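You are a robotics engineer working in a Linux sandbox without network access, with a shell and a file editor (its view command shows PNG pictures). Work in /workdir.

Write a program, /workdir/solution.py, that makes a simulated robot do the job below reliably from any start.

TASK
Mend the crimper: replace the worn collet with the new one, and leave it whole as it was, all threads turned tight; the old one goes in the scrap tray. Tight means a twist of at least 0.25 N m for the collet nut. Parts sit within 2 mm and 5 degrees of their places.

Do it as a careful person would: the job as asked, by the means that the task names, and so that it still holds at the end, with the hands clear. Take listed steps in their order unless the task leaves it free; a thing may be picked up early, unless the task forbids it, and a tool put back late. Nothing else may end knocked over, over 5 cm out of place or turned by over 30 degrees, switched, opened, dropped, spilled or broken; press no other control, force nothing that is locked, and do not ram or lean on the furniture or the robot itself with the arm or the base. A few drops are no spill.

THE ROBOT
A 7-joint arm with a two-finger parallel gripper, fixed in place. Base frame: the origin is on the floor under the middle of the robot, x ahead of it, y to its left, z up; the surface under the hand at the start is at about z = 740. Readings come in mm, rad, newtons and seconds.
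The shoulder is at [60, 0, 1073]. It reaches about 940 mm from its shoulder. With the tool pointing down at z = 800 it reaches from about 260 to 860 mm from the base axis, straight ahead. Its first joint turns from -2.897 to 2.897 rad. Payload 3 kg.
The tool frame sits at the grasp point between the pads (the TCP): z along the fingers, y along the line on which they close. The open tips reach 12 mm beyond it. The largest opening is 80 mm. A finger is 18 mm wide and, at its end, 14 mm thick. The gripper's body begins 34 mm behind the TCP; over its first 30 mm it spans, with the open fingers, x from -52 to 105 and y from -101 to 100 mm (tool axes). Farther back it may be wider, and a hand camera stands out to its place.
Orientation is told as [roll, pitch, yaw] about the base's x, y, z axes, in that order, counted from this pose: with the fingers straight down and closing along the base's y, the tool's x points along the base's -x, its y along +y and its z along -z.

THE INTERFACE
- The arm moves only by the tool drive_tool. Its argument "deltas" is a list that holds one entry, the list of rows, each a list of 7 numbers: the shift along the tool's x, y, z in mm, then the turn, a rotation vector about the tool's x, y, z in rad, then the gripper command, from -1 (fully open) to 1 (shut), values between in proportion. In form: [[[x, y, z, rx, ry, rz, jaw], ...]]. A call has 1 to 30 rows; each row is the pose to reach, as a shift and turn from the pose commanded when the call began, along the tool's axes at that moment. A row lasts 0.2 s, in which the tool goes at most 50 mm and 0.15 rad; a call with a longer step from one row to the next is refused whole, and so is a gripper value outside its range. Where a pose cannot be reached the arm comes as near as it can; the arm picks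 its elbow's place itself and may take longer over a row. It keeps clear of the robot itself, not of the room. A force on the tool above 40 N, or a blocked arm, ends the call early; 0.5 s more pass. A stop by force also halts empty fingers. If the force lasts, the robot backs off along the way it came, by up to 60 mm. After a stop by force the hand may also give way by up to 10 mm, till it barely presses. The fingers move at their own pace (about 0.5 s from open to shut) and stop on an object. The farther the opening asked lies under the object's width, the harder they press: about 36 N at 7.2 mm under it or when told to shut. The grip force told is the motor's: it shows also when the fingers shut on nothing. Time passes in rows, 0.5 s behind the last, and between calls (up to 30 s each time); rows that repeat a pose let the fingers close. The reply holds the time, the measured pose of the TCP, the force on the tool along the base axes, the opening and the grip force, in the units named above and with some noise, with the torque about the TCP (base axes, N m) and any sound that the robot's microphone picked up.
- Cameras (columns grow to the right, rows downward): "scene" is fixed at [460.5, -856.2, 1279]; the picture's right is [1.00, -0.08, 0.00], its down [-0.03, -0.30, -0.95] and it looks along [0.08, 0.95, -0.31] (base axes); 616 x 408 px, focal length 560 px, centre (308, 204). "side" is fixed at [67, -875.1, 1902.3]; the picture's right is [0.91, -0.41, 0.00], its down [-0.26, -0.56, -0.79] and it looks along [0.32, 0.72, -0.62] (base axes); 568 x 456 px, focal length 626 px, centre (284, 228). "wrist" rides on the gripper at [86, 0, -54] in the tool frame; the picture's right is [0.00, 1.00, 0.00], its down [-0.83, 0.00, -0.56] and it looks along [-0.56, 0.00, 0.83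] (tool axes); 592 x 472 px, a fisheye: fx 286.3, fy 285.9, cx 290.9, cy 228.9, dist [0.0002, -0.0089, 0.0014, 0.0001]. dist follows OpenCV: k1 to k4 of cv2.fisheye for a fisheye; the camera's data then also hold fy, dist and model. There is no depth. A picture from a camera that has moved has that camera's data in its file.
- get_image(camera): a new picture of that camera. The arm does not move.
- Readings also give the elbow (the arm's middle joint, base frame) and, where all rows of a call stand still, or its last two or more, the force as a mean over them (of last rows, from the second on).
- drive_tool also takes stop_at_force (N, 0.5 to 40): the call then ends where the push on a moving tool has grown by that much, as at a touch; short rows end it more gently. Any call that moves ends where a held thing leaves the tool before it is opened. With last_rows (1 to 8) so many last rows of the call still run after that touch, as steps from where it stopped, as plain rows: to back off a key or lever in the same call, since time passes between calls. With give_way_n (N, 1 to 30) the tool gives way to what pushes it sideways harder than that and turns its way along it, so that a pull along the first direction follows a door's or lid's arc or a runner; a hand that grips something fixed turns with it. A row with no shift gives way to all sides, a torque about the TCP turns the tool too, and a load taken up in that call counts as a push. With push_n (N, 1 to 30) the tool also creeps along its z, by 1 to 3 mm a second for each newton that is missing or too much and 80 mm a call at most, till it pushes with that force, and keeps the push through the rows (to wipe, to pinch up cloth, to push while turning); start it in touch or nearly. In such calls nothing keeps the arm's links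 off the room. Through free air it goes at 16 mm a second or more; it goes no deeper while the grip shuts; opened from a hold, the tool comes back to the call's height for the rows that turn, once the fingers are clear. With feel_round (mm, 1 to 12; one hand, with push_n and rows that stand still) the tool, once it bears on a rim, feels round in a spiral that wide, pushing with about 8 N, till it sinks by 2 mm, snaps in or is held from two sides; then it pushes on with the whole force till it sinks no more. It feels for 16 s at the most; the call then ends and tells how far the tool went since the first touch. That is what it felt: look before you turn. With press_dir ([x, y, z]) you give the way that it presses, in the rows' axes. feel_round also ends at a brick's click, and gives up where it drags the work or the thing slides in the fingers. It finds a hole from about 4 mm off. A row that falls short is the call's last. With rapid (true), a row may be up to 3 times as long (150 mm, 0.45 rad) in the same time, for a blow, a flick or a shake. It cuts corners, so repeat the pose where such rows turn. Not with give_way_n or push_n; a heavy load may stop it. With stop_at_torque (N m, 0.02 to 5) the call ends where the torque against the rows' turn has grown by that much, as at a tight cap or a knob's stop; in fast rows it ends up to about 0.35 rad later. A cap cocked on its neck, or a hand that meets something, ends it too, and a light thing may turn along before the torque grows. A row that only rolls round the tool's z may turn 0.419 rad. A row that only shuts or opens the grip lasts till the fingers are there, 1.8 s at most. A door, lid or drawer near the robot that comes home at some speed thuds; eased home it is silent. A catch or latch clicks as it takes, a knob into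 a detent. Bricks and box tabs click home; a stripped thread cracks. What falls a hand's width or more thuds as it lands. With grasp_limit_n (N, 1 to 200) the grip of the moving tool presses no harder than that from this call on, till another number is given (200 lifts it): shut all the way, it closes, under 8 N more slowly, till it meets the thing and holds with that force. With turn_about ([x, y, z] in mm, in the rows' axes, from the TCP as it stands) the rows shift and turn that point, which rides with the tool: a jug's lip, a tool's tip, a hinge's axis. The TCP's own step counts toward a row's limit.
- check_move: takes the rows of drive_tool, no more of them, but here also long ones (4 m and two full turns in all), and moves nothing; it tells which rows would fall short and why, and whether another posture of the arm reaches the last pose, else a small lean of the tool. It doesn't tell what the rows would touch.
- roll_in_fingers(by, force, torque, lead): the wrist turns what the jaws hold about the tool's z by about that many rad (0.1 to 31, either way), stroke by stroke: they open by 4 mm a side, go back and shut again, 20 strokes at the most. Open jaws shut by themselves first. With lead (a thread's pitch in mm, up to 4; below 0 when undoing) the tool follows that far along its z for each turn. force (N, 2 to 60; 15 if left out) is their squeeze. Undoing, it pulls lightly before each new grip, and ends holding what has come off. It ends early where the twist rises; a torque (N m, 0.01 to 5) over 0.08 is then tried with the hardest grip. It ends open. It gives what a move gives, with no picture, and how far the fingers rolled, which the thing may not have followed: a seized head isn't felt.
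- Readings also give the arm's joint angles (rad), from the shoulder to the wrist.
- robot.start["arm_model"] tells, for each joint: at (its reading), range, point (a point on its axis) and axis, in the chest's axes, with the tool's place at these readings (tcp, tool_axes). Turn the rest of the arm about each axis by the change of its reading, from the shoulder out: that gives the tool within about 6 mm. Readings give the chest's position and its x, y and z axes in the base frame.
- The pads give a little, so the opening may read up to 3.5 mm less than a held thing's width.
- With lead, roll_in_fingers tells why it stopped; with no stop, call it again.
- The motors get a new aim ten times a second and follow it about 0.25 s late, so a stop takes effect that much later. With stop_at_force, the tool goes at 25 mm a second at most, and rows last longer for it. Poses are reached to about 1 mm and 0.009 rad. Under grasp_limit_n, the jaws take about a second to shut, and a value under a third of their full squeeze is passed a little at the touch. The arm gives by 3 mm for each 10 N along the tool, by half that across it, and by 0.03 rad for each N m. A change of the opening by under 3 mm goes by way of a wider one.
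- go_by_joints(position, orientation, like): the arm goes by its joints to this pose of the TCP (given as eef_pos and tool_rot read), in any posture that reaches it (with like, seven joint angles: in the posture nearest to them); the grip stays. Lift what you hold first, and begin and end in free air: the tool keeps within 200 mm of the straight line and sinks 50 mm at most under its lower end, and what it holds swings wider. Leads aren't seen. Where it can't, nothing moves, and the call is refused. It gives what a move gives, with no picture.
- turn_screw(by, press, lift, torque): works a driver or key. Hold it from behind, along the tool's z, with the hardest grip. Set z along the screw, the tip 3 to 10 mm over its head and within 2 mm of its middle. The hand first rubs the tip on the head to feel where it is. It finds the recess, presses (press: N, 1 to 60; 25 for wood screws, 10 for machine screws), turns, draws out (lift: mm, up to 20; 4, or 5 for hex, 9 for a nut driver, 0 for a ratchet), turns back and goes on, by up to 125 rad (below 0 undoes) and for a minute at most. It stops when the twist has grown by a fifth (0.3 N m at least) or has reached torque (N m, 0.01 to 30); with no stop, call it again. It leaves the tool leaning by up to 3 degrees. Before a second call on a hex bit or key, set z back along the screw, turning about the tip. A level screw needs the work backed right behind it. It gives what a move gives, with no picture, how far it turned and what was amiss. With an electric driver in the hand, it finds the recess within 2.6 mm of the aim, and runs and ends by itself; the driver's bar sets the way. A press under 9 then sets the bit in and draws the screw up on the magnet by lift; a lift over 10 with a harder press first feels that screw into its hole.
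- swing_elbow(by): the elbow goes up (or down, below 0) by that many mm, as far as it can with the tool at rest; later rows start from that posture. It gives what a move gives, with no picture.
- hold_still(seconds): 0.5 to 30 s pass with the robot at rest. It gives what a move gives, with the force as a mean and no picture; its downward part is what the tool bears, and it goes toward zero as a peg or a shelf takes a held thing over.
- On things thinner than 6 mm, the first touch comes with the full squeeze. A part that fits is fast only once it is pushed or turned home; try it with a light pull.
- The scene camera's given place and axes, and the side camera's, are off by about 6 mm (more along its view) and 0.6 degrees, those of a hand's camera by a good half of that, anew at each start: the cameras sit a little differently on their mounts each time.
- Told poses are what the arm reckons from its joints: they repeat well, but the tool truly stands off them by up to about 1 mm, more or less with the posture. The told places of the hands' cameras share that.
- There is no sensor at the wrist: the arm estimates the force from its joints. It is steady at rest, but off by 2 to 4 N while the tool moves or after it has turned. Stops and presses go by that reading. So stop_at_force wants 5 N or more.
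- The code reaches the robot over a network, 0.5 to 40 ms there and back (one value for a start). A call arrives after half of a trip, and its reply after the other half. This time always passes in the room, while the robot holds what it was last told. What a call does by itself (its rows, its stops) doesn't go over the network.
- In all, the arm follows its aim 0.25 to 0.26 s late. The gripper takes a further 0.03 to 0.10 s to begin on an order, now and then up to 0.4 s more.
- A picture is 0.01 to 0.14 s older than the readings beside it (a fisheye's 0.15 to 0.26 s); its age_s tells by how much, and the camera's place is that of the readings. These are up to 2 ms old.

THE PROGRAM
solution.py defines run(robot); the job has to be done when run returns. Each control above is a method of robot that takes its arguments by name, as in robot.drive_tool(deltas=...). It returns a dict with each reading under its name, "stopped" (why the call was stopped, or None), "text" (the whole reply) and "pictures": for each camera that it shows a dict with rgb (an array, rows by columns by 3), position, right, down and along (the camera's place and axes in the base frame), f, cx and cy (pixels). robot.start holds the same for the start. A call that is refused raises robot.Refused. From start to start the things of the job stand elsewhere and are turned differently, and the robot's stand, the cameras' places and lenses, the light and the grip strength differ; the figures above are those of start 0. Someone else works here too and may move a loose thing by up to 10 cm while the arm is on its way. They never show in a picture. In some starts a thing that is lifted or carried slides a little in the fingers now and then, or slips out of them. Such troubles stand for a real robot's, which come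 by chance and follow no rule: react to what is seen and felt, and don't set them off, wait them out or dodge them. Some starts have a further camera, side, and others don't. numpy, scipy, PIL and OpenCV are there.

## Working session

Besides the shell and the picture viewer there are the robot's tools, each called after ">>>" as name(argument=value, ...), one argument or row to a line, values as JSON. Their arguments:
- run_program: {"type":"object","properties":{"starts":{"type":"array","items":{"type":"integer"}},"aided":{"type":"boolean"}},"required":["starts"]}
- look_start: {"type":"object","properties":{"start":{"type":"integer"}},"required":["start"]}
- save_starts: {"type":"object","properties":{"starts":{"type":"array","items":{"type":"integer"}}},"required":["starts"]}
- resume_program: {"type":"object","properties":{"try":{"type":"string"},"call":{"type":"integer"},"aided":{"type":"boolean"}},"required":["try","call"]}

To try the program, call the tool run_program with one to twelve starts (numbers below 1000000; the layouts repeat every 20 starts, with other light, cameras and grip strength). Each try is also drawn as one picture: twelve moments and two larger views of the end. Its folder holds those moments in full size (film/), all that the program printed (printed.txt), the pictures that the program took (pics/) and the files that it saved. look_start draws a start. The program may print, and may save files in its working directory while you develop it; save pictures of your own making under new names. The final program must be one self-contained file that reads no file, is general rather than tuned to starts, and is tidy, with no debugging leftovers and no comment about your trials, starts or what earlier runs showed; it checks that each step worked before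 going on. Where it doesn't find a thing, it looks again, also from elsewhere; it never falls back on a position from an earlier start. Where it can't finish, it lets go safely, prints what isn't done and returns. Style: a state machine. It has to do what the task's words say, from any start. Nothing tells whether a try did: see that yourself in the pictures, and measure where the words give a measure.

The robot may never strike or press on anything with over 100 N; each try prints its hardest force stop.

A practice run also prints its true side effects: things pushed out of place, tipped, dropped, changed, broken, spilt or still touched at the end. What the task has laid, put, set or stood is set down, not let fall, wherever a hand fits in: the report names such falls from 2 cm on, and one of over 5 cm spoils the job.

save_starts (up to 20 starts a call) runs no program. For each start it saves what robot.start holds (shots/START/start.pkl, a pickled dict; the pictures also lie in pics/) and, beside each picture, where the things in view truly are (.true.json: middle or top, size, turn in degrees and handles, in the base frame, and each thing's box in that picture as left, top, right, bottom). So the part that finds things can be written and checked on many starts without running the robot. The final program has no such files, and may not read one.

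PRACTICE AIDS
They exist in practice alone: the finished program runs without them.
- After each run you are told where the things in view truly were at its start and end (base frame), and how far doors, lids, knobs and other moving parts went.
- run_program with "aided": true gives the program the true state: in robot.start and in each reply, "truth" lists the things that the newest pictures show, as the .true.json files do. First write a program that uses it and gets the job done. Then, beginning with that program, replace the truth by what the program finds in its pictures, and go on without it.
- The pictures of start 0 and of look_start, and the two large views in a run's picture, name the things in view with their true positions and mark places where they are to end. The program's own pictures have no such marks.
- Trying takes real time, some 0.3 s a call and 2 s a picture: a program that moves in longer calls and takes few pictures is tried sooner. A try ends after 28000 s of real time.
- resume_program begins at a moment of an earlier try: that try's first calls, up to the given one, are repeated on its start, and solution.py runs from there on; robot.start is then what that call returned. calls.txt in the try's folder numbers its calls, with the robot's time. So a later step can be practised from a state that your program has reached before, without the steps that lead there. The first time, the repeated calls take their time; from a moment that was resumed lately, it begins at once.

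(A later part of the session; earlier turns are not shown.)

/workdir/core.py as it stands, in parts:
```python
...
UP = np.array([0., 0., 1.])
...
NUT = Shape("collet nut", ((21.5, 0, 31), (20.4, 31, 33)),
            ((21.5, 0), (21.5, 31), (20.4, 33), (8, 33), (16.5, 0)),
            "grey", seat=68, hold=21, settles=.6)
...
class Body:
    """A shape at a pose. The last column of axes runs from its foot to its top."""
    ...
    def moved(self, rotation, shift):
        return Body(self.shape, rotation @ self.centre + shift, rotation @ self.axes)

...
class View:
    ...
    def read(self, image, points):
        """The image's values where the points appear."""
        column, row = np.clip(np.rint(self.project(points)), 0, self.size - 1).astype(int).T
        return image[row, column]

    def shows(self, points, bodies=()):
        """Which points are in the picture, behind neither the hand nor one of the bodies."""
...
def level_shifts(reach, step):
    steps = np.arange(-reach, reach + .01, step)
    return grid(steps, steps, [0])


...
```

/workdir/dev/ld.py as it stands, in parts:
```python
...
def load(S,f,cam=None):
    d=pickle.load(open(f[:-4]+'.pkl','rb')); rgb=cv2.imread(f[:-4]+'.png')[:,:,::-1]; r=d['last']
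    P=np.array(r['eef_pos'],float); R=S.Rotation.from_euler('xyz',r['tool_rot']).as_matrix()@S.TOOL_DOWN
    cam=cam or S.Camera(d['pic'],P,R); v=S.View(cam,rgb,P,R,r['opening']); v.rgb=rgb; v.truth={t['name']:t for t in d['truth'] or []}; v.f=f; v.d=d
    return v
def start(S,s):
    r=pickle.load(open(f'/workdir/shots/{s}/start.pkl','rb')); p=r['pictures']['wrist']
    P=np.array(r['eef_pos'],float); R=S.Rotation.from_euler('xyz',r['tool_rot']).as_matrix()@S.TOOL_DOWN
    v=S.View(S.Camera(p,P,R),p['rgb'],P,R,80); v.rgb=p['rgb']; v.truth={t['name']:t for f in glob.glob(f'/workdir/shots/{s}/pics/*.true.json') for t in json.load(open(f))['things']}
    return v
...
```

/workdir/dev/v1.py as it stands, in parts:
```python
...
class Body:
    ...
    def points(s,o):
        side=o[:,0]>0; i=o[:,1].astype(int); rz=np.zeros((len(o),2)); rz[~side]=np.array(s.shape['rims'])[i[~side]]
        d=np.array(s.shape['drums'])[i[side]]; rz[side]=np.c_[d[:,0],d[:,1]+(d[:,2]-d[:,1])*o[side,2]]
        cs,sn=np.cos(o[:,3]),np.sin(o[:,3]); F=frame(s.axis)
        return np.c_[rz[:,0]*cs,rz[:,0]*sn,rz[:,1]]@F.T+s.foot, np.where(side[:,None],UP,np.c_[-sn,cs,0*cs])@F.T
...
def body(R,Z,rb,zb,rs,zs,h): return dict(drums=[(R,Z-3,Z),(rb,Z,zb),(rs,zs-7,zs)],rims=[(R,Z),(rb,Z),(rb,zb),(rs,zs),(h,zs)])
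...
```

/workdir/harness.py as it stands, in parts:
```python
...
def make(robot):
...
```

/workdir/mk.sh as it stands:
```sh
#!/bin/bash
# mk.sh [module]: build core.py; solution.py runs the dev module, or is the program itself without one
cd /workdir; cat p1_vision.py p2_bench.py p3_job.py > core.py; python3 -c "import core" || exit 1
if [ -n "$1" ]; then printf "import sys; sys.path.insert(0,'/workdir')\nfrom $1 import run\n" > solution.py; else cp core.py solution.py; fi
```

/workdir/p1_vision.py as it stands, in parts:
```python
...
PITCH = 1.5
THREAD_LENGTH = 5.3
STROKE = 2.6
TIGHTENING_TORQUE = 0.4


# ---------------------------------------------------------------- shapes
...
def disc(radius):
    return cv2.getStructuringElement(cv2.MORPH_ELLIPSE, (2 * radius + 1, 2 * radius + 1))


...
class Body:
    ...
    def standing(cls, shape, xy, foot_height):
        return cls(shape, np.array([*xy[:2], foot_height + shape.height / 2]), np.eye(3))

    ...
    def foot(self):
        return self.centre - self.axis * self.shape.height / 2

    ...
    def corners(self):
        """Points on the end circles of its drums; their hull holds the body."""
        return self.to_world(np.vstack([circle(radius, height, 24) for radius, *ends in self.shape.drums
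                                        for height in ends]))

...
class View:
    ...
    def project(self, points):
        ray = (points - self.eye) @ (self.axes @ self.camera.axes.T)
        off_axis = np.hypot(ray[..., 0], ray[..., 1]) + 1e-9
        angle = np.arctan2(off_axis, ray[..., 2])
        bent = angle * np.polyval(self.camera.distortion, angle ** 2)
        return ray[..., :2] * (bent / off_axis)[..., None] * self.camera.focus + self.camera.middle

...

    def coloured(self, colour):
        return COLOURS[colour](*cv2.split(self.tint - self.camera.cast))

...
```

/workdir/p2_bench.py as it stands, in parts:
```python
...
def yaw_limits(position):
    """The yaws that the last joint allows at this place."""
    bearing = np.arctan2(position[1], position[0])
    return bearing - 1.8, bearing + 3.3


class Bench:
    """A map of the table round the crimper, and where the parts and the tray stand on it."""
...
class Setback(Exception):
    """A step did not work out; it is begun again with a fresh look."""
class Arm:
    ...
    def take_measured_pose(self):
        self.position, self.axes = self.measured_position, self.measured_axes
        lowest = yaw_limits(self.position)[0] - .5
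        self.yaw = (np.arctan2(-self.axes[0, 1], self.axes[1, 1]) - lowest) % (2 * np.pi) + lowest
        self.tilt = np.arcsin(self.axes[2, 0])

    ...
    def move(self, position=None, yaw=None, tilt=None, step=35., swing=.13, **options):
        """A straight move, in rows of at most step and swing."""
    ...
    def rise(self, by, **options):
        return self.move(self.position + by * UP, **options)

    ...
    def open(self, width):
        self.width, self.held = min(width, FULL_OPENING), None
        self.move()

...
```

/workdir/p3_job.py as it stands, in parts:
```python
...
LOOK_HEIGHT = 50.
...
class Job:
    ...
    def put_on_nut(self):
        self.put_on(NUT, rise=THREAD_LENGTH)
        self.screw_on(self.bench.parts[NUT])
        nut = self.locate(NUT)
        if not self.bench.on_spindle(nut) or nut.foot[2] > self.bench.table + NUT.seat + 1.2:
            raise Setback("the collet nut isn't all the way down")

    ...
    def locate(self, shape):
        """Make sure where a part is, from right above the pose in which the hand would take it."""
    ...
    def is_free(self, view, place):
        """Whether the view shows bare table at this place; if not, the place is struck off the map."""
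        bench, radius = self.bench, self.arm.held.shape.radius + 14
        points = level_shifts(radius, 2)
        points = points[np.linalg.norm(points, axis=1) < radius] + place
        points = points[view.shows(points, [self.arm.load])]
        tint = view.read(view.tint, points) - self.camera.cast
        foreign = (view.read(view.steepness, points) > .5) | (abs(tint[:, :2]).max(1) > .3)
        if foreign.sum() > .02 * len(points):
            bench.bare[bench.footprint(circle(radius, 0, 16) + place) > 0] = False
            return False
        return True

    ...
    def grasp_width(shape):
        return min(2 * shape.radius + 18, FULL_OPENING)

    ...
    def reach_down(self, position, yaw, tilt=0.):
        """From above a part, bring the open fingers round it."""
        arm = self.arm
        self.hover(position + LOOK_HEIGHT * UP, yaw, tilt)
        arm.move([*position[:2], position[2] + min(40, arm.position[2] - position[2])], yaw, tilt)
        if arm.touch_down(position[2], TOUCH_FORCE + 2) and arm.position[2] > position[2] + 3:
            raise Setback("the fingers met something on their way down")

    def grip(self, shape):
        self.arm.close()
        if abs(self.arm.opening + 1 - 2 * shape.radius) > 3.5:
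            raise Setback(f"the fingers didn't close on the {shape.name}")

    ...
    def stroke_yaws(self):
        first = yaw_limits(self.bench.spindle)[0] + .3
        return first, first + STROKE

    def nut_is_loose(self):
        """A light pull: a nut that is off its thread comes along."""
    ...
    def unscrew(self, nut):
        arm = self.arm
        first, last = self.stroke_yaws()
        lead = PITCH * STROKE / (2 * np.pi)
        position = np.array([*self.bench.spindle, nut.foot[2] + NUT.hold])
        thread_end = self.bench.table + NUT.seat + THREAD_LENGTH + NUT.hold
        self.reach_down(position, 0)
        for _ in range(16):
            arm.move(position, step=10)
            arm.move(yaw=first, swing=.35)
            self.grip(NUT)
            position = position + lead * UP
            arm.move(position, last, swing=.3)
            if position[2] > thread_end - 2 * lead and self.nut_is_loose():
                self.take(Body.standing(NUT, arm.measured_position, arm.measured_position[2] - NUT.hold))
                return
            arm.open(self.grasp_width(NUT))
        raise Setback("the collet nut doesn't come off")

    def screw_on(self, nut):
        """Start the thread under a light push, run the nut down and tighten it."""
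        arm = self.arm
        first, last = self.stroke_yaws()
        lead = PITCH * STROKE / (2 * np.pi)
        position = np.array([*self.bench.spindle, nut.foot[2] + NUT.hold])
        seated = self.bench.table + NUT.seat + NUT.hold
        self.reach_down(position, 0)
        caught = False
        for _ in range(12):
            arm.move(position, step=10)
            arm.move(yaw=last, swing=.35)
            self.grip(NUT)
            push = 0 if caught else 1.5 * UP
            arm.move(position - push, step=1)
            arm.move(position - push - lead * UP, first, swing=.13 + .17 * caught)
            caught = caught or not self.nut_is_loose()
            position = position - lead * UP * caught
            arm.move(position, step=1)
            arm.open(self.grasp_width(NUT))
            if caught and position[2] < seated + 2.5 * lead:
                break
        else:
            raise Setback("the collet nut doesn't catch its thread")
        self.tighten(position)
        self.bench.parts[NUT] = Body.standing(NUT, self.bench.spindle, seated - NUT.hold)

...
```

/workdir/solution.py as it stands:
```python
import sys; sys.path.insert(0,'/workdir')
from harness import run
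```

View /workdir/pics/t.png

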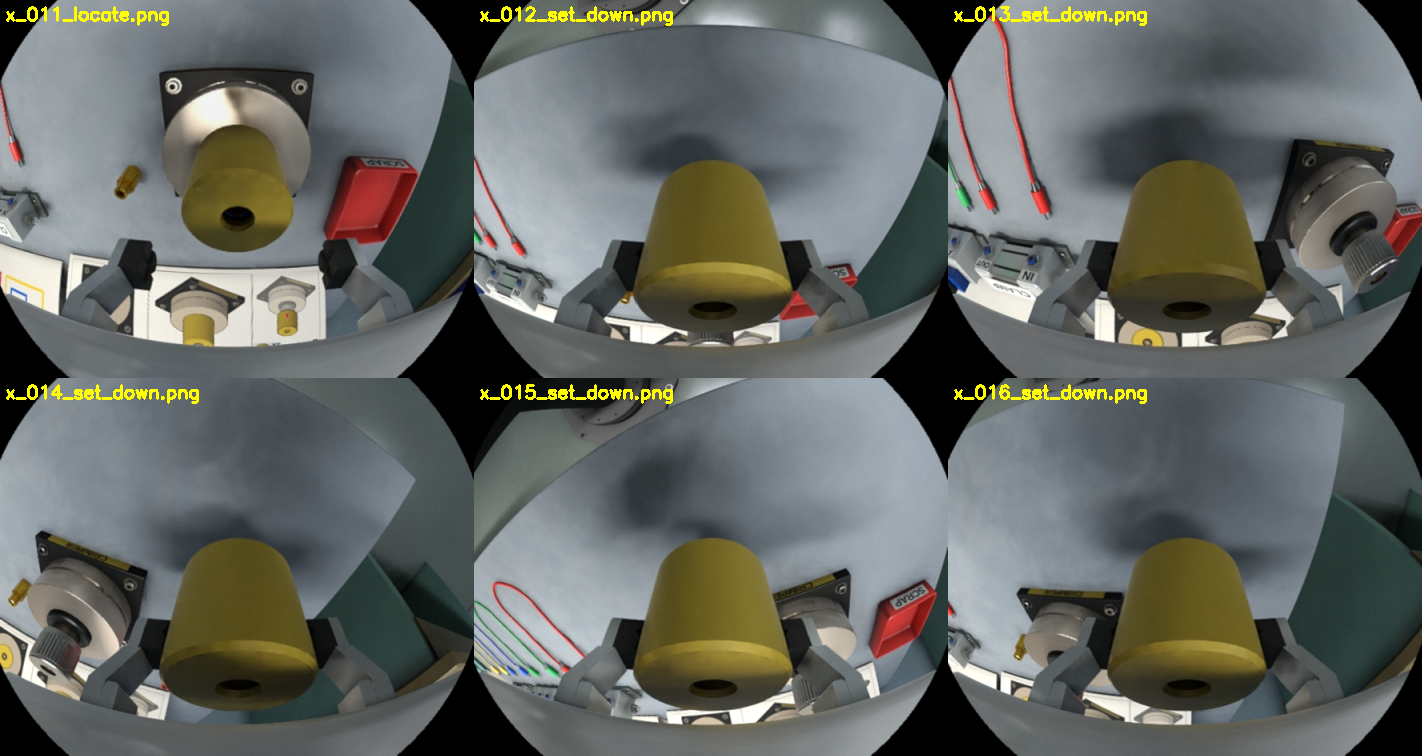

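```bash
cd /workdir && cat >> dev/ld.py <<'E'
def loadc(S,f):
    """view with the calibration the run had, plus held body and bench bodies"""
    v=load(S,f); v.camera.place,v.camera.axes,v.camera.cast=v.d['cam']
    sh={s.name:s for s in (S.CRIMPER,S.GUARD,S.NUT,S.RING,S.NEW,S.WORN)}
    mk=lambda b:b and S.Body(sh[b[0]],b[1],b[2])
    v.held=mk(v.d['held']); v.load=v.held and v.held.moved(v.axes,v.position)
    v.bodies=[mk(b) for b in v.d['bench']['bodies']] if v.d['bench'] else []
    return v
E
cat > dev/f1.py <<'E'
from ld import *; import core as S
for f in sorted(glob.glob('/workdir/runs/017_start1/x_01[2-7]*png')):
    v=loadc(S,f); radius=29.3+14; place=np.array([*v.load.centre[:2],739.5])
    p=S.level_shifts(radius,2); p=p[np.linalg.norm(p,axis=1)<radius]+place; n=len(p)
    p=p[v.shows(p,[v.load])]
    t=v.read(v.tint,p)-v.camera.cast
    print(n,len(p),(v.read(v.steepness,p)>.5).mean(),(abs(t[:,:2]).max(1)>.3).mean(),np.percentile(abs(t[:,:2]).max(1),[50,90,97]),v.held.axes[0])
E
cd dev && python3 f1.py
```

```text
1470 1007 0.05163853028798411 0.033763654419066536 [0.04 0.08 0.35] [-1. -0. -0.]
1470 1006 0.04572564612326044 0.027833001988071572 [0.04 0.06 0.25] [-1.   -0.   -0.01]
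1470 1009 0.040634291377601585 0.02081268582755203 [0.05 0.08 0.21] [-1.   -0.   -0.01]
1470 1003 0.04287138584247258 0.020937188434695914 [0.04 0.05 0.16] [-1.   -0.   -0.01]
1470 1006 0.0437375745526839 0.02485089463220676 [0.05 0.07 0.22] [-1.   -0.   -0.01]
1470 1008 0.041666666666666664 0.023809523809523808 [0.04 0.07 0.2 ] [-1.   -0.   -0.01]
```

```bash
cd /workdir && python3 - <<'E'
import re
s=open('p1_vision.py').read()
s=s.replace('''    def coloured(self, colour):''','''    def silhouette(self, body, margin):
        """Which pixels are on the body or within the margin round it."""
        hull = cv2.convexHull(np.rint(self.project(body.corners())).astype(np.int32))
        return cv2.dilate(cv2.fillConvexPoly(np.zeros(self.size[::-1], np.uint8), hull, 1), disc(margin)) > 0

    def coloured(self, colour):''')
open('p1_vision.py','w').write(s)
s=open('p3_job.py').read()
s=s.replace('''        points = points[view.shows(points, [self.arm.load])]
''','''        points = points[view.shows(points) & ~view.read(view.silhouette(self.arm.load, 7), points)]
''')
open('p3_job.py','w').write(s)
E
./mk.sh harness
```

```text
(no output)
```

>>> run_program(
  starts=[1],
  aided=true,
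)

```text
start 1: the program ran to its end; ended at 555 s after 364 calls; force stops 1, the hardest at 40 N; side effects: none; picture: runs/018_start1/film.png
truly, at the start (base frame, mm): new collet middle [549.0, 162.0, 759.0], turned -130.0 degrees; collet nut middle [510.0, 270.0, 824.0], turned -90.0 degrees; finger guard middle [510.0, 270.0, 819.0], turned -90.0 degrees; worn collet middle [510.0, 270.0, 820.0], turned -90.0 degrees; scrap top [580.0, 425.0, 744.0], turned -90.0 degrees
truly, at the end (base frame, mm): new collet middle [510.0, 270.0, 820.0], turned -107.0 degrees; collet nut middle [510.0, 270.0, 824.0], turned -118.0 degrees; finger guard middle [510.0, 270.0, 819.0], turned -90.0 degrees; worn collet middle [593.0, 426.0, 763.0], turned -90.0 degrees; scrap top [580.0, 425.0, 744.0], turned -90.0 degrees; scrap tray middle [580.0, 425.0, 755.0], turned -90.0 degrees; red plug middle [509.0, -18.0, 746.0], turned -90.0 degrees; red air hose middle [393.0, -60.0, 743.0]; leaflet middle [806.0, 194.0, 873.0], turned -90.0 degrees; red plug middle [509.0, -102.0, 746.0], turned -90.0 degrees
st ring [505.04  94.46 745.55] lean 0.00 0.84 err [-0.96  0.46 -0.45] true tilt 0
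    take [0.85 0.   8.55] [ 0. -0. -1.] o 28.6 yaw -0.00 tilt 0.00
  #30 hold [0.82 0.07 8.59] 0.004 0.68 err [-0.54 -0.56  0.01] true tilt 0
    touch True foot [510.47 269.52 824.51] lean 0.00 yaw 0.00 tilt 0.00 t 286.1
  #31 locate thrust ring [510.9  269.51 829.2 ] lean 0.00 0.89 err [-0.1  -0.49 -1.8 ] true tilt 0
Done: fit the thrust ring
  #32 locate collet nut [422.03 136.59 756.26] lean 0.00 0.73 err [-0.97 -0.41  0.26] true tilt 0
    take [0.86 0.   5.24] [ 0.01 -0.   -1.  ] o 42.8 yaw 0.20 tilt 0.00
  #33 hold [0.83 0.06 4.89] 0.006 0.73 err [-0.47 -0.56 -0.39] true tilt 0
    touch True foot [509.39 269.7  812.81] lean 0.00 yaw 0.00 tilt 0.01 t 313.3
  #34 locate collet nut [508.65 270.01 830.75] lean 0.00 0.76 err [-1.35  0.01  0.75] true tilt 0
    !  stopped in row 10: the force on the tool passed its limit at 40 N (the readings are from a [511.0, 268.5, 830.3] o 42.8 t 420.1
Setback (screw the collet nut on and tighten it): the arm was stopped in row 10: the force on the tool passed its limit at 40 N (the readings are from after the stop); the commanded pose is now the measured one
  #35 locate collet nut [508.5  269.93 825.57] lean 0.00 0.78 err [-1.5  -0.07  1.57] true tilt 0
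    roll 2.985 the twist at the wrist rose to the torque asked for [509.5, 268.5, 830.9] [0.0, 0.009, 1.199] 
    roll 0.367 the twist at the wrist rose to the torque asked for [509.1, 270.1, 831.5] [-0.002, 0.002, -0.318] 
  #36 locate collet nut [508.99 269.96 824.3 ] lean 0.00 0.75 err [-1.01 -0.04  0.3 ] true tilt 0
Done: screw the collet nut on and tighten it
  #37 locate finger guard [364.57 269.16 768.66] lean 0.00 0.84 err [-0.43  0.16 -0.34] true tilt 0
    take [ 0.47  0.   12.24] [-0.01  0.   -1.  ] o 58.2 yaw -0.00 tilt 0.00
  #38 hold [ 0.51  0.05 12.35] -0.008 0.84 err [-0.67 -0.23 -0.25] true tilt 0
    ! snap stopped in row 17: the force on the tool changed by as much as was asked; the commanded po [510.3, 269.8, 831.2] o 58.2 t 537.1
    touch True foot [509.95 269.98 789.85] lean 0.00 yaw 0.00 tilt -0.01 t 537.1
  #39 locate finger guard [509.92 269.86 818.19] lean 0.00 0.83 err [-0.08 -0.14 -0.81] true tilt 0
Done: fit the finger guard
  #40 locate worn collet [592.19 426.33 762.58] lean 0.00 0.70 err [-0.81  0.33 -0.42] true tilt 0
  #42 locate finger guard [510.07 269.68 818.24] lean 0.00 0.83 err [ 0.07 -0.32 -0.76] true tilt 0
Done: check the finished job
cpu 16
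```

```bash
cd /workdir && cut -c1-200 runs/018_start1/printed.txt | head -50; grep -n "" runs/018_start1/calls.txt | sed -n 225,300p | cut -c1-150
```

```text
  calibrated [509.78 269.91 739.6 ] [-5.76 -2.11  2.16] [0.96 0.89 0.89 0.84 0.88 0.94 0.84 0.83]
  #10 search new collet [548.77 161.93 758.6 ] [0. 0. 1.] err [-0.23 -0.07 -0.4 ] true tilt 0
Done: find the crimper, the tray and the new collet
  #11 locate finger guard [509.93 269.82 818.2 ] lean 0.00 0.83 err [-0.07 -0.18 -0.8 ] true tilt 0
    take [ 0.4  0.  12.9] [-0.  0. -1.] o 58.2 yaw 0.00 tilt 0.00
    ! pop  [509.5, 269.5, 886.3] o 58.2 t 53.0
  #12 hold [ 0.45  0.08 12.42] -0.007 0.87 err [-0.03 -0.35 -0.32] true tilt 0
    touch True foot [364.72 268.93 739.38] lean 0.01 yaw -0.00 tilt -0.00 t 61.6
  #13 locate finger guard [364.52 268.9  768.65] lean 0.00 0.85 err [-0.48 -0.1  -0.35] true tilt 0
Done: take off the finger guard
  #14 locate collet nut [508.8  269.96 824.66] lean 0.00 0.78 err [-1.2  -0.04  0.66] true tilt 0
    take [-0.01  0.    4.5 ] [ 0.  0. -1.] o 42.1 yaw 1.59 tilt 0.00
  #15 hold [ 0.27 -0.    4.89] 0.004 0.74 err [-0.78 -0.4  -0.19] true tilt 0
    touch True foot [422.32 136.46 739.91] lean 0.00 yaw 0.40 tilt 0.00 t 166.8
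  #16 locate collet nut [422.35 136.63 756.17] lean 0.00 0.70 err [-0.65 -0.37  0.17] true tilt 0
Done: take off the collet nut
  #17 locate thrust ring [510.27 269.85 829.55] lean 0.00 0.89 err [ 0.27 -0.15 -1.45] true tilt 0
    take [0.15 0.   8.05] [-0. -0. -1.] o 29.2 yaw 0.00 tilt 0.00
  #18 hold [-0.08  0.18  7.7 ] -0.004 0.57 err [-0.31  0.62 -1.  ] true tilt 0
    touch True foot [507.12  94.64 739.1 ] lean 0.01 yaw 0.80 tilt -0.00 t 193.6
  #19 locate thrust ring [505.39  94.63 745.58] lean 0.00 0.82 err [-0.61  0.63 -0.42] true tilt 0
Done: take off the thrust ring
  #20 locate worn collet [509.11 269.77 819.87] lean 0.00 0.68 err [-0.89 -0.23 -0.13] true tilt 0
    take [0.31 0.   8.93] [-0. -0. -1.] o 19.0 yaw 0.00 tilt 0.00
  #21 hold [0.2  0.   8.93] -0.002 0.64 err [-1.29 -0.4  -0.43] true tilt 0
  #22 hold [ 0.11 -0.01  8.93] -0.001 0.62 err [-0.39 -0.51 -0.53] true tilt 0
    touch True foot [592.18 426.29 743.87] lean 0.00 yaw -0.00 tilt -0.00 t 225.0
  #23 locate worn collet [592.55 426.35 762.58] lean 0.00 0.69 err [-0.45  0.35 -0.42] true tilt 0
Done: put the worn collet in the scrap tray
  #25 locate new collet [548.55 161.83 758.6 ] lean 0.00 0.72 err [-0.45 -0.17 -0.4 ] true tilt 0
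    take [0.25 0.   9.3 ] [ 0.  0. -1.] o 18.8 yaw -0.40 tilt 0.00
  #26 hold [0.09 0.07 9.03] 0.001 0.65 err [ 0.19  0.04 -0.53] true tilt 0
    touch True foot [510.17 269.89 812.07] lean 0.00 yaw 0.00 tilt 0.00 t 251.7
  #27 hold [0.16 0.01 8.97] -0.000 0.64 err [ 0.02 -0.11 -0.77] true tilt 0
    touch True foot [509.48 269.83 800.63] lean 0.00 yaw 0.00 tilt -0.00 t 259.1
  #28 locate new collet [508.91 269.94 820.22] lean 0.00 0.65 err [-1.09 -0.06  0.22] true tilt 0
Done: fit the new collet
  #29 locate thrust ring [505.04  94.46 745.55] lean 0.00 0.84 err [-0.96  0.46 -0.45] true tilt 0
    take [0.85 0.   8.55] [ 0. -0. -1.] o 28.6 yaw -0.00 tilt 0.00
  #30 hold [0.82 0.07 8.59] 0.004 0.68 err [-0.54 -0.56  0.01] true tilt 0
    touch True foot [510.47 269.52 824.51] lean 0.00 yaw 0.00 tilt 0.00 t 286.1
  #31 locate thrust ring [510.9  269.51 829.2 ] lean 0.00 0.89 err [-0.1  -0.49 -1.8 ] true tilt 0
Done: fit the thrust ring
  #32 locate collet nut [422.03 136.59 756.26] lean 0.00 0.73 err [-0.97 -0.41  0.26] true tilt 0
    take [0.86 0.   5.24] [ 0.01 -0.   -1.  ] o 42.8 yaw 0.20 tilt 0.00
  #33 hold [0.83 0.06 4.89] 0.006 0.73 err [-0.47 -0.56 -0.39] true tilt 0
    touch True foot [509.39 269.7  812.81] lean 0.00 yaw 0.00 tilt 0.01 t 313.3
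  #34 locate collet nut [508.65 270.01 830.75] lean 0.00 0.76 err [-1.35  0.01  0.75] true tilt 0
    !  stopped in row 10: the force on the tool passed its limit at 40 N (the readings are from a [511.0, 268.5, 830.3] o 42.8 t 420.1
Setback (screw the collet nut on and tighten it): the arm was stopped in row 10: the force on the tool passed its limit at 40 N (the readings are from after the stop); the commanded pose is now the me
225:225 297.6 s drive_tool
226:226 300.5 s drive_tool
227:227 302.0 s drive_tool
228:228 303.2 s drive_tool
229:229 304.5 s drive_tool
230:230 306.2 s drive_tool
231:231 307.6 s hold_still
232:232 307.6 s get_image
233:233 308.9 s drive_tool
234:234 310.0 s drive_tool
235:235 310.9 s drive_tool
236:236 313.3 s drive_tool
237:237 314.4 s drive_tool
238:238 315.9 s drive_tool
239:239 316.9 s drive_tool
240:240 318.2 s hold_still
241:241 318.3 s get_image
242:242 319.4 s drive_tool
243:243 320.4 s drive_tool
244:244 323.3 s drive_tool
245:245 324.2 s drive_tool
246:246 325.9 s drive_tool
247:247 327.4 s drive_tool
248:248 328.6 s drive_tool
249:249 333.5 s drive_tool
250:250 334.8 s drive_tool
251:251 335.7 s drive_tool
252:252 336.9 s drive_tool
253:253 338.0 s drive_tool
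254:254 338.9 s drive_tool
255:255 341.2 s drive_tool
256:256 342.7 s drive_tool
257:257 343.7 s drive_tool
258:258 346.2 s drive_tool
259:259 347.1 s drive_tool
260:260 348.2 s drive_tool
261:261 349.2 s drive_tool
262:262 351.5 s drive_tool
263:263 353.2 s drive_tool
264:264 354.1 s drive_tool
265:265 356.6 s drive_tool
266:266 357.6 s drive_tool
267:267 358.7 s drive_tool
268:268 359.6 s drive_tool
269:269 361.9 s drive_tool
270:270 363.4 s drive_tool
271:271 364.4 s drive_tool
272:272 366.9 s drive_tool
273:273 367.8 s drive_tool
274:274 368.9 s drive_tool
275:275 369.9 s drive_tool
276:276 372.2 s drive_tool
277:277 373.5 s drive_tool
278:278 374.4 s drive_tool
279:279 376.9 s drive_tool
280:280 377.9 s drive_tool
281:281 379.4 s drive_tool
282:282 380.3 s drive_tool
283:283 382.7 s drive_tool
284:284 384.0 s drive_tool
285:285 384.9 s drive_tool
286:286 387.4 s drive_tool
287:287 388.4 s drive_tool
288:288 389.9 s drive_tool
289:289 390.8 s drive_tool
290:290 393.1 s drive_tool
291:291 394.5 s drive_tool
292:292 395.4 s drive_tool
293:293 397.9 s drive_tool
294:294 398.8 s drive_tool
295:295 400.8 s drive_tool
296:296 401.7 s drive_tool
297:297 404.0 s drive_tool
298:298 405.6 s drive_tool
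299:299 406.5 s drive_tool
300:300 409.0 s drive_tool
```

View /workdir/runs/018_start1/film.png

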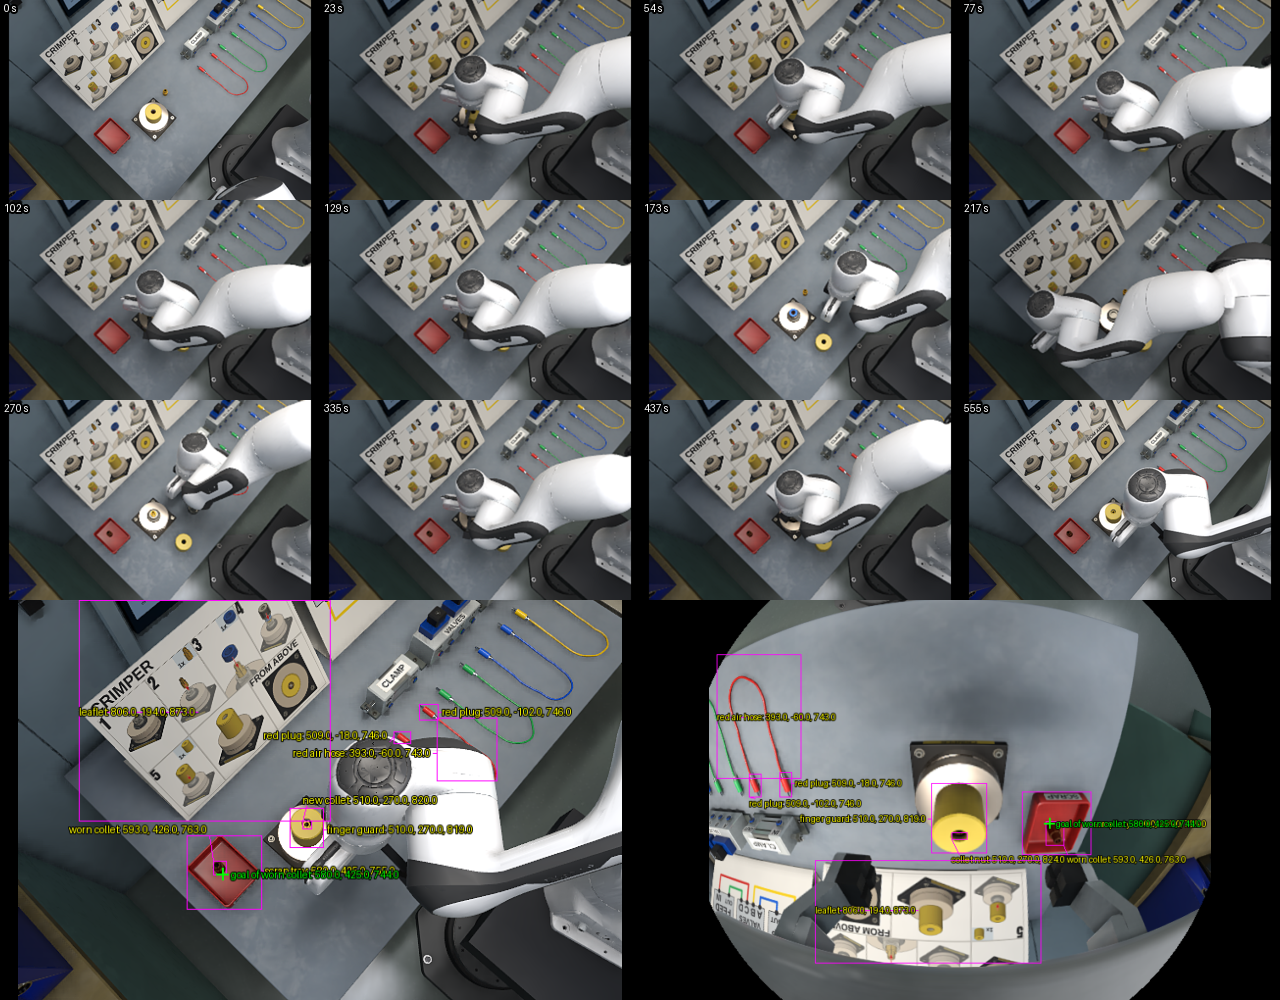

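```bash
cd /workdir && cat >> harness.py <<'E'
def restore(robot,f):
    """job with the camera and the bench as they were at a saved picture"""
    d=pickle.load(open(f,'rb'))
    if 'wrist' not in (robot.start.get('pictures') or {}):
        r=robot.get_image(camera='wrist'); robot.start['pictures']=r['pictures']
    job,spy=make(robot); job.camera.place,job.camera.axes,job.camera.cast=d['cam']
    sh={s.name:s for s in (S.CRIMPER,S.GUARD,S.NUT,S.RING,S.NEW,S.WORN)}
    mk=lambda b:b and S.Body(sh[b[0]],b[1],b[2]); B=d['bench']; bs=[mk(b) for b in B['bodies']]
    job.bench=b=S.Bench(bs[0]); b.parts={x.shape:x for x in bs[1:]}; b.tray=B['tray']
    un=lambda a:np.unpackbits(a)[:b.bare.size].reshape(b.bare.shape)>0
    b.bare,b.pale=un(B['bare']),un(B['pale']); job.arm.held=mk(d['held']); job.arm.width=0. if job.arm.held else job.arm.opening
    return job,spy
E
cat > exp5.py <<'E'
from harness import *
def run(robot):
    job,spy=restore(robot,'/workdir/runs/018_start1/x_034_locate.pkl'); arm=job.arm; UP=S.UP; NUT=S.NUT
    def tru(tag):
        r=robot.get_image(camera='wrist'); t={x['name']:x for x in r['truth']}.get('collet nut'); print(tag,t and (t['centre'],t.get('turn'),t.get('yaw')), arm.reading['eef_pos'],'F',arm.reading['force'],'T',arm.reading['wrist_torque'])
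        return t
    print(tru('start'))
    first,last=job.stroke_yaws(); lead=1.5*2.6/2/np.pi
    position=np.array([*job.bench.spindle,813.3+NUT.hold]); job.reach_down(position,0)
    arm.move(yaw=last,swing=.35); job.grip(NUT); print('loose',job.nut_is_loose())
    arm.move(position-1.5*UP,step=1); arm.move(position-(1.5+lead)*UP,first); tru('stroke'); print('loose',job.nut_is_loose())
    position=position-lead*UP; arm.move(position,step=1); arm.open(60)
    for k in range(4):
        arm.move(position,(first+last)/2,0.); t0=arm.reading['time_s']
        arm.reading=r=robot.roll_in_fingers(by=31,torque=.4,lead=1.5); arm.take_measured_pose(); position=np.array([*position[:2],arm.position[2]])
        print(r['fingers rolled'],r['stopped'],r['time_s']-t0,r.get('heard'),r['opening']); tru('roll')
        if k==0: print(r['text'])
    arm.move(position,(first+last)/2,0.); job.grip(NUT)
    def hs(tag):
        T=[]
        for i in range(3): arm.reading=robot.hold_still(seconds=1); T.append(arm.reading['wrist_torque'][2])
        print(T); tru(tag)
    hs('zero'); y=arm.yaw
    for d in (.02,.04,.06,.1,.15,.2,.3,.4): arm.move(yaw=y-d); hs('turn %.2f'%d)
    arm.open(60); hs('open'); y=arm.yaw; job.grip(NUT); hs('zero')
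    for d in (.02,.04,.06,.1,.15,.2,.3,.4,.6): arm.move(yaw=y+d); hs('undo %.2f'%d)
    arm.open(60); hs('open')
E
./mk.sh exp5
```

```text
(no output)
```

>>> resume_program(
  try="018_start1",
  call=241,
  aided=true,
)

```text
start 1: the program crashed; ended at 412 s after 18 calls; force stops 0; side effects: none; picture: runs/019_start1/film.png
truly, at the start (base frame, mm): new collet middle [549.0, 162.0, 759.0], turned -130.0 degrees; collet nut middle [510.0, 270.0, 824.0], turned -90.0 degrees; finger guard middle [510.0, 270.0, 819.0], turned -90.0 degrees; worn collet middle [510.0, 270.0, 820.0], turned -90.0 degrees; scrap top [580.0, 425.0, 744.0], turned -90.0 degrees
truly, at the end (base frame, mm): new collet middle [510.0, 270.0, 820.0], turned -107.0 degrees; collet nut middle [510.0, 270.0, 825.0], turned -2.0 degrees; finger guard middle [365.0, 269.0, 769.0], turned -90.0 degrees; worn collet middle [593.0, 426.0, 763.0], turned -90.0 degrees; scrap top [580.0, 425.0, 744.0], turned -90.0 degrees; scrap tray middle [580.0, 425.0, 755.0], turned -90.0 degrees; leaflet middle [806.0, 194.0, 873.0], turned -90.0 degrees; red plug middle [509.0, -18.0, 746.0], turned -90.0 degrees; red air hose middle [393.0, -60.0, 743.0]; red plug middle [509.0, -102.0, 746.0], turned -90.0 degrees; green plug middle [509.0, -158.0, 746.0], turned -90.0 degrees
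start ([510.0, 270.0, 830.0], None, 91.0) [510.6, 270.3, 884.0] F [-2.4, -0.9, 0.5] T [-0.2, -0.16, 0.08]
{'name': 'collet nut', 'centre': [510.0, 270.0, 830.0], 'size': [43.0, 43.0, 33.0], 'yaw': 91.0, 'tilt': 0, 'foot_top_z': [813.0, 846.0]}
loose True
stroke ([510.0, 270.0, 829.0], None, -58.0) [510.0, 269.5, 833.8] F [-0.8, 1.6, 3.8] T [-0.4, -0.11, 0.16]
loose False
17.802 None 68.39999999999998 None 64.4
roll ([510.0, 270.0, 825.0], None, -2.0) [510.0, 270.2, 829.0] F [0.3, 3.4, -1.5] T [-0.48, -0.06, 0.25]
time_s: 410.0
eef_pos: [510.0, 270.2, 829.0]
tool_rot: [-0.005, 0.0, -1.831]
force: [0.3, 3.4, -1.5]
mean force: [0.75, 3.08, -1.39]
wrist_torque: [-0.48, -0.06, 0.25]
opening: 64.4
grip_force: 0.0
joint angles: [1.107, 0.422, -0.529, 2.29, 0.435, 0.525, 2.065]
elbow: [184.0, 155.1, 1331.9]
chest position: [0.2, 0.0, 1073.0]
chest axes: [[1.0, 0.0, 0.0], [0.0, 1.0, 0.0], [0.0, 0.0, 1.0]]
fingers rolled: 17.802
strokes: 7
Traceback (most recent call last):
  File "/workdir/exp5.py", line 14, in run
    arm.move(position,(first+last)/2,0.); t0=arm.reading['time_s']
    ~~~~~~~~^^^^^^^^^^^^^^^^^^^^^^^^^^^^
  File "/workdir/core.py", line 665, in move
    return all(self.drive(poses[first:first + 29], **options) for first in range(0, count, 29))
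  File "/workdir/core.py", line 665, in <genexpr>
    return all(self.drive(poses[first:first + 29], **options) for first in range(0, count, 29))
               ~~~~~~~~~~^^^^^^^^^^^^^^^^^^^^^^^^^^^^^^^^^^^^
  File "/workdir/core.py", line 648, in drive
    raise Setback("a pose was out of reach")
core.Setback: a pose was out of reach
```

```bash
cd /workdir && python3 - <<'E'
s=open('p2_bench.py').read()
s=s.replace('''        lowest = yaw_limits(self.position)[0] - .5
        self.yaw = (np.arctan2(-self.axes[0, 1], self.axes[1, 1]) - lowest) % (2 * np.pi) + lowest
''','''        rough_yaw = np.arctan2(self.position[1], self.position[0]) - self.reading["joint angles"][6]
        self.yaw = np.unwrap([rough_yaw, np.arctan2(-self.axes[0, 1], self.axes[1, 1])])[1]
''')
open('p2_bench.py','w').write(s)
s=open('exp5.py').read()
s=s.replace("'T',arm.reading['wrist_torque'])","'T',arm.reading['wrist_torque'],'j3',arm.reading['joint angles'][2])").replace("        if k==0: print(r['text'])\n","").replace("(t['centre'],t.get('turn'),t.get('yaw'))","(t['centre'][2],t.get('yaw'))")
open('exp5.py','w').write(s)
E
./mk.sh exp5
```

```text
(no output)
```

>>> resume_program(
  try="018_start1",
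  call=241,
  aided=true,
)

```text
start 1: the program ran to its end; ended at 627 s after 132 calls; force stops 0; side effects: none; picture: runs/020_start1/film.png
truly, at the start (base frame, mm): new collet middle [549.0, 162.0, 759.0], turned -130.0 degrees; collet nut middle [510.0, 270.0, 824.0], turned -90.0 degrees; finger guard middle [510.0, 270.0, 819.0], turned -90.0 degrees; worn collet middle [510.0, 270.0, 820.0], turned -90.0 degrees; scrap top [580.0, 425.0, 744.0], turned -90.0 degrees
truly, at the end (base frame, mm): new collet middle [510.0, 270.0, 820.0], turned -107.0 degrees; collet nut middle [510.0, 270.0, 824.0], turned -115.0 degrees; finger guard middle [365.0, 269.0, 769.0], turned -90.0 degrees; worn collet middle [593.0, 426.0, 763.0], turned -90.0 degrees; scrap top [580.0, 425.0, 744.0], turned -90.0 degrees; scrap tray middle [580.0, 425.0, 755.0], turned -90.0 degrees; leaflet middle [806.0, 194.0, 873.0], turned -90.0 degrees; red plug middle [509.0, -18.0, 746.0], turned -90.0 degrees; red plug middle [509.0, -102.0, 746.0], turned -90.0 degrees; green plug middle [509.0, -158.0, 746.0], turned -90.0 degrees
3] j3 -0.143
[0.06, -0.12, 0.04]
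zero (824.0, -122.0) [509.7, 269.7, 832.6] F [1.6, 0.7, -0.8] T [0.46, 0.18, 0.04] j3 -0.007
[0.32, 0.24, 0.11]
turn 0.02 (824.0, -123.0) [509.6, 269.7, 832.5] F [1.0, 0.8, -0.4] T [0.5, 0.05, 0.11] j3 -0.01
[0.25, 0.08, -0.02]
turn 0.04 (824.0, -123.0) [509.5, 269.7, 832.5] F [0.6, 0.6, 0.3] T [0.46, -0.04, -0.02] j3 -0.012
[-0.15, -0.29, -0.33]
turn 0.06 (824.0, -123.0) [509.4, 270.0, 832.3] F [1.0, 0.7, -0.2] T [-0.32, 0.13, -0.33] j3 -0.016
[0.0, -0.26, -0.04]
turn 0.10 (824.0, -123.0) [509.7, 269.9, 832.9] F [0.9, 0.2, 0.6] T [0.39, 0.18, -0.04] j3 -0.023
[0.01, -0.29, -0.4]
turn 0.15 (824.0, -123.0) [509.7, 269.9, 832.9] F [0.7, 1.5, -1.0] T [-0.44, -0.19, -0.4] j3 -0.031
[-0.03, -0.45, -0.37]
turn 0.20 (824.0, -123.0) [509.6, 269.9, 832.8] F [0.7, -0.5, -1.7] T [-0.32, 0.0, -0.37] j3 -0.04
[0.5, 0.4, 0.29]
turn 0.30 (824.0, -126.0) [510.0, 269.9, 832.7] F [1.7, 1.0, -3.0] T [0.45, 0.09, 0.29] j3 -0.056
[0.18, -0.25, -0.21]
turn 0.40 (824.0, -127.0) [510.3, 269.6, 832.7] F [2.0, 1.5, -0.6] T [-0.64, 0.27, -0.21] j3 -0.073
[-0.01, -0.05, -0.06]
open (824.0, -127.0) [510.3, 269.6, 832.7] F [1.5, 1.4, -1.1] T [0.08, 0.19, -0.06] j3 -0.073
[0.04, -0.47, -0.18]
zero (824.0, -127.0) [510.3, 269.6, 832.6] F [0.9, 0.7, -0.7] T [-0.28, 0.22, -0.18] j3 -0.073
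[-0.09, -0.04, -0.17]
undo 0.02 (824.0, -127.0) [510.4, 269.6, 832.6] F [1.9, 1.2, 0.9] T [-0.66, 0.0, -0.17] j3 -0.07
[-0.4, -0.38, -0.35]
undo 0.04 (824.0, -126.0) [510.5, 269.6, 832.5] F [1.6, 1.3, -0.7] T [-0.76, 0.18, -0.35] j3 -0.065
[-0.34, -0.25, -0.24]
undo 0.06 (824.0, -126.0) [510.7, 269.6, 832.5] F [3.1, 1.1, -1.0] T [-0.84, 0.2, -0.24] j3 -0.061
[0.04, 0.1, 0.01]
undo 0.10 (824.0, -126.0) [510.7, 269.6, 832.7] F [5.9, 1.2, -2.5] T [0.58, 0.36, 0.01] j3 -0.052
[-0.14, -0.13, -0.05]
undo 0.15 (824.0, -126.0) [511.0, 269.6, 832.9] F [4.2, 3.1, -2.6] T [-0.71, -0.24, -0.05] j3 -0.045
[-0.4, -0.15, -0.26]
undo 0.20 (824.0, -125.0) [510.5, 269.6, 832.9] F [1.1, 2.0, -3.0] T [0.25, 0.33, -0.26] j3 -0.037
[-0.43, -0.47, -0.3]
undo 0.30 (824.0, -125.0) [510.6, 269.7, 832.9] F [2.0, 0.5, -0.5] T [-0.23, 0.14, -0.3] j3 -0.019
[0.01, -0.1, 0.13]
undo 0.40 (824.0, -125.0) [510.3, 269.7, 832.4] F [1.3, 0.3, -0.3] T [-0.25, -0.06, 0.13] j3 0.002
[-0.26, -0.53, -0.44]
undo 0.60 (824.0, -115.0) [510.5, 269.9, 832.5] F [3.1, 2.8, 0.9] T [-0.15, 0.14, -0.44] j3 0.037
[-0.35, -0.34, -0.25]
open (824.0, -115.0) [510.5, 269.9, 832.5] F [1.4, 0.8, 0.4] T [0.1, 0.16, -0.25] j3 0.037
```

```bash
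cd /workdir; head -16 runs/020_start1/printed.txt | cut -c1-200
```

```text
start (830.0, 91.0) [510.8, 270.5, 883.9] F [-2.4, -0.9, 0.5] T [-0.2, -0.16, 0.08] j3 -0.239
{'name': 'collet nut', 'centre': [510.0, 270.0, 830.0], 'size': [43.0, 43.0, 33.0], 'yaw': 91.0, 'tilt': 0, 'foot_top_z': [813.0, 846.0]}
loose True
stroke (829.0, -59.0) [510.0, 270.0, 834.4] F [1.1, 3.5, 2.5] T [-0.39, -0.16, 0.18] j3 -0.372
loose False
17.802 None 68.89999999999998 None 64.3
roll (825.0, -3.0) [509.9, 269.2, 829.9] F [-0.9, 5.6, -1.6] T [-0.61, -0.28, 0.27] j3 -0.531
2.286 the twist at the wrist rose to the torque asked for 36.80000000000001 None 65.2
roll (824.0, -123.0) [510.1, 269.7, 829.7] F [0.7, -1.4, -0.6] T [0.27, -0.01, -0.28] j3 0.002
1.326 the twist at the wrist rose to the torque asked for 19.599999999999966 None 64.7
roll (824.0, -123.0) [509.8, 269.8, 831.0] F [1.2, 1.9, -1.9] T [0.1, 0.06, -0.18] j3 -0.119
2.478 the twist at the wrist rose to the torque asked for 32.799999999999955 None 64.7
roll (824.0, -122.0) [509.9, 269.8, 833.0] F [1.5, 2.1, -2.1] T [0.01, 0.29, -0.13] j3 -0.143
[0.06, -0.12, 0.04]
zero (824.0, -122.0) [509.7, 269.7, 832.6] F [1.6, 0.7, -0.8] T [0.46, 0.18, 0.04] j3 -0.007
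[0.32, 0.24, 0.11]
```

```bash
cd /workdir && python3 - <<'E'
s=open('p3_job.py').read()
i=s.index('    def screw_on(self, nut):'); j=s.index('def run(robot):')
s=s[:i]+'''    def start_thread(self, nut):
        """Turn the nut under a light push till a pull no longer lifts it."""
        arm = self.arm
        first, last = self.stroke_yaws()
        position = np.array([*self.bench.spindle, nut.foot[2] + NUT.hold])
        self.reach_down(position, 0)
        for _ in range(5):
            arm.move(position, step=10)
            arm.move(yaw=last, swing=.35)
            self.grip(NUT)
            loose = self.nut_is_loose()
            if loose:
                arm.move(position - 1.5 * UP, step=1)
                arm.move(position - (1.5 + STROKE_LEAD) * UP, first)
            arm.move([*position[:2], position[2] - STROKE_LEAD * loose], step=1)
            arm.open(self.grasp_width(NUT))
            if not loose:
                return
        raise Setback("the collet nut doesn't catch its thread")

    def tighten(self):
        """Run the nut down till the twist asked for is reached twice in a row, then turn till the pads slip."""
        arm, reached = self.arm, 0
        middle = np.mean(self.stroke_yaws())
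        seated = np.array([*self.bench.spindle, self.bench.table + NUT.seat + NUT.hold])
        for _ in range(7):
            arm.move([*seated[:2], max(arm.position[2], seated[2]) if not reached else seated[2]], middle, 0.)
            arm.reading = self.robot.roll_in_fingers(by=20, torque=TIGHTENING_TORQUE, lead=PITCH)
            arm.take_measured_pose()
            reached = reached + 1 if "rose to the torque" in (arm.reading["stopped"] or "") else 0
            if reached == 2:
                break
        else:
            raise Setback("the collet nut doesn't come tight")
        arm.move(seated, middle + LAST_STROKE / 2, 0.)
        self.grip(NUT)
        arm.move(yaw=middle - LAST_STROKE / 2, swing=.06, stop_at_force=25)
        arm.open(self.grasp_width(NUT))
        arm.rise(LOOK_HEIGHT, step=15)
        self.bench.parts[NUT] = Body.standing(NUT, seated, seated[2] - NUT.hold)


'''+s[j:]
s=s.replace('''        self.screw_on(self.bench.parts[NUT])
''','''        self.start_thread(self.bench.parts[NUT])
        self.tighten()
''')
s=s.replace('''        lead = PITCH * STROKE / (2 * np.pi)
        position = np.array([*self.bench.spindle, nut.foot[2] + NUT.hold])
        thread_end''','''        position = np.array([*self.bench.spindle, nut.foot[2] + NUT.hold])
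        thread_end''').replace("position = position + lead * UP","position = position + STROKE_LEAD * UP").replace("thread_end - 2 * lead","thread_end - 2 * STROKE_LEAD")
open('p3_job.py','w').write(s)
s=open('p1_vision.py').read()
s=s.replace('''STROKE = 2.6
''','''STROKE = 2.6
STROKE_LEAD = PITCH * STROKE / (2 * np.pi)
LAST_STROKE = .8
''')
open('p1_vision.py','w').write(s)
E
cat >> harness.py <<'E'
def breakaway(robot,job,forces=(8,12,16,20,24,28,34,200)):
    """dev: undo strokes of 0.5 rad with rising grip; prints how far the nut followed"""
    arm=job.arm; b=job.bench; P=np.array([*b.spindle,b.table+S.NUT.seat+S.NUT.hold])
    def yaw():
        r=robot.get_image(camera='wrist'); return {x['name']:x for x in r['truth']}['collet nut']['yaw']
    arm.width=61; job.reach_down(P,0); y0=yaw(); out=[]
    for F in forces:
        arm.move(P,-.25); arm.width=0.; arm.move(grasp_limit_n=F); arm.move(); g=arm.reading['grip_force']
        arm.move(yaw=.25,swing=.06); arm.open(61); y=yaw(); out.append((g,y-y0)); 
        if y-y0>40: break
    print('BREAKAWAY from',y0,out); arm.rise(50)
E
cat > exp6.py <<'E'
from harness import *
def run(robot):
    job,spy=restore(robot,'/workdir/runs/018_start1/x_014_locate.pkl')
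    breakaway(robot,job)
    job.start_thread(job.locate(S.NUT)); job.tighten(); job.locate(S.NUT)
    breakaway(robot,job)
E
./mk.sh exp6; grep get_image runs/018_start1/calls.txt | sed -n 14p
```

```text
54 69.9 s get_image
```

>>> resume_program(
  try="018_start1",
  call=54,
  aided=true,
)

```text
start 1: the program ran to its end; ended at 257 s after 94 calls; force stops 0; side effects: none; picture: runs/021_start1/film.png
truly, at the start (base frame, mm): new collet middle [549.0, 162.0, 759.0], turned -130.0 degrees; collet nut middle [510.0, 270.0, 824.0], turned -90.0 degrees; finger guard middle [510.0, 270.0, 819.0], turned -90.0 degrees; worn collet middle [510.0, 270.0, 820.0], turned -90.0 degrees; scrap top [580.0, 425.0, 744.0], turned -90.0 degrees
truly, at the end (base frame, mm): new collet middle [549.0, 162.0, 759.0], turned -130.0 degrees; thrust ring middle [510.0, 270.0, 831.0], turned -90.0 degrees; collet nut middle [510.0, 270.0, 825.0], turned -62.0 degrees; finger guard middle [365.0, 269.0, 769.0], turned -90.0 degrees; worn collet middle [510.0, 270.0, 820.0], turned -90.0 degrees; scrap top [580.0, 425.0, 744.0], turned -90.0 degrees; scrap tray middle [580.0, 425.0, 755.0], turned -90.0 degrees; leaflet middle [806.0, 194.0, 873.0], turned -90.0 degrees; red plug middle [509.0, -18.0, 746.0], turned -90.0 degrees; red air hose middle [393.0, -60.0, 743.0]; red plug middle [509.0, -102.0, 746.0], turned -90.0 degrees; green plug middle [509.0, -158.0, 746.0], turned -90.0 degrees
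BREAKAWAY from -90.0 [(9.7, 25.0), (11.0, 54.0)]
  #1 locate collet nut [508.86 270.01 825.15] lean 0.00 0.74 err [-1.14  0.01  0.15] true tilt 0
    roll 3.194 the twist at the wrist rose to the torque asked for [507.7, 270.4, 831.6] [0.0, -0.002, -0.274] 
    roll 0.384 the twist at the wrist rose to the torque asked for [509.6, 269.7, 829.1] [0.0, 0.0, -0.136] 
  #2 locate collet nut [508.8  269.81 824.79] lean 0.00 0.76 err [-1.2  -0.19  0.79] true tilt 0
BREAKAWAY from -108.0 [(8.5, 0.0), (8.4, 0.0), (13.0, 1.0), (17.6, 1.0), (21.1, 1.0), (25.6, 1.0), (34.3, 18.0), (43.1, 46.0)]
```

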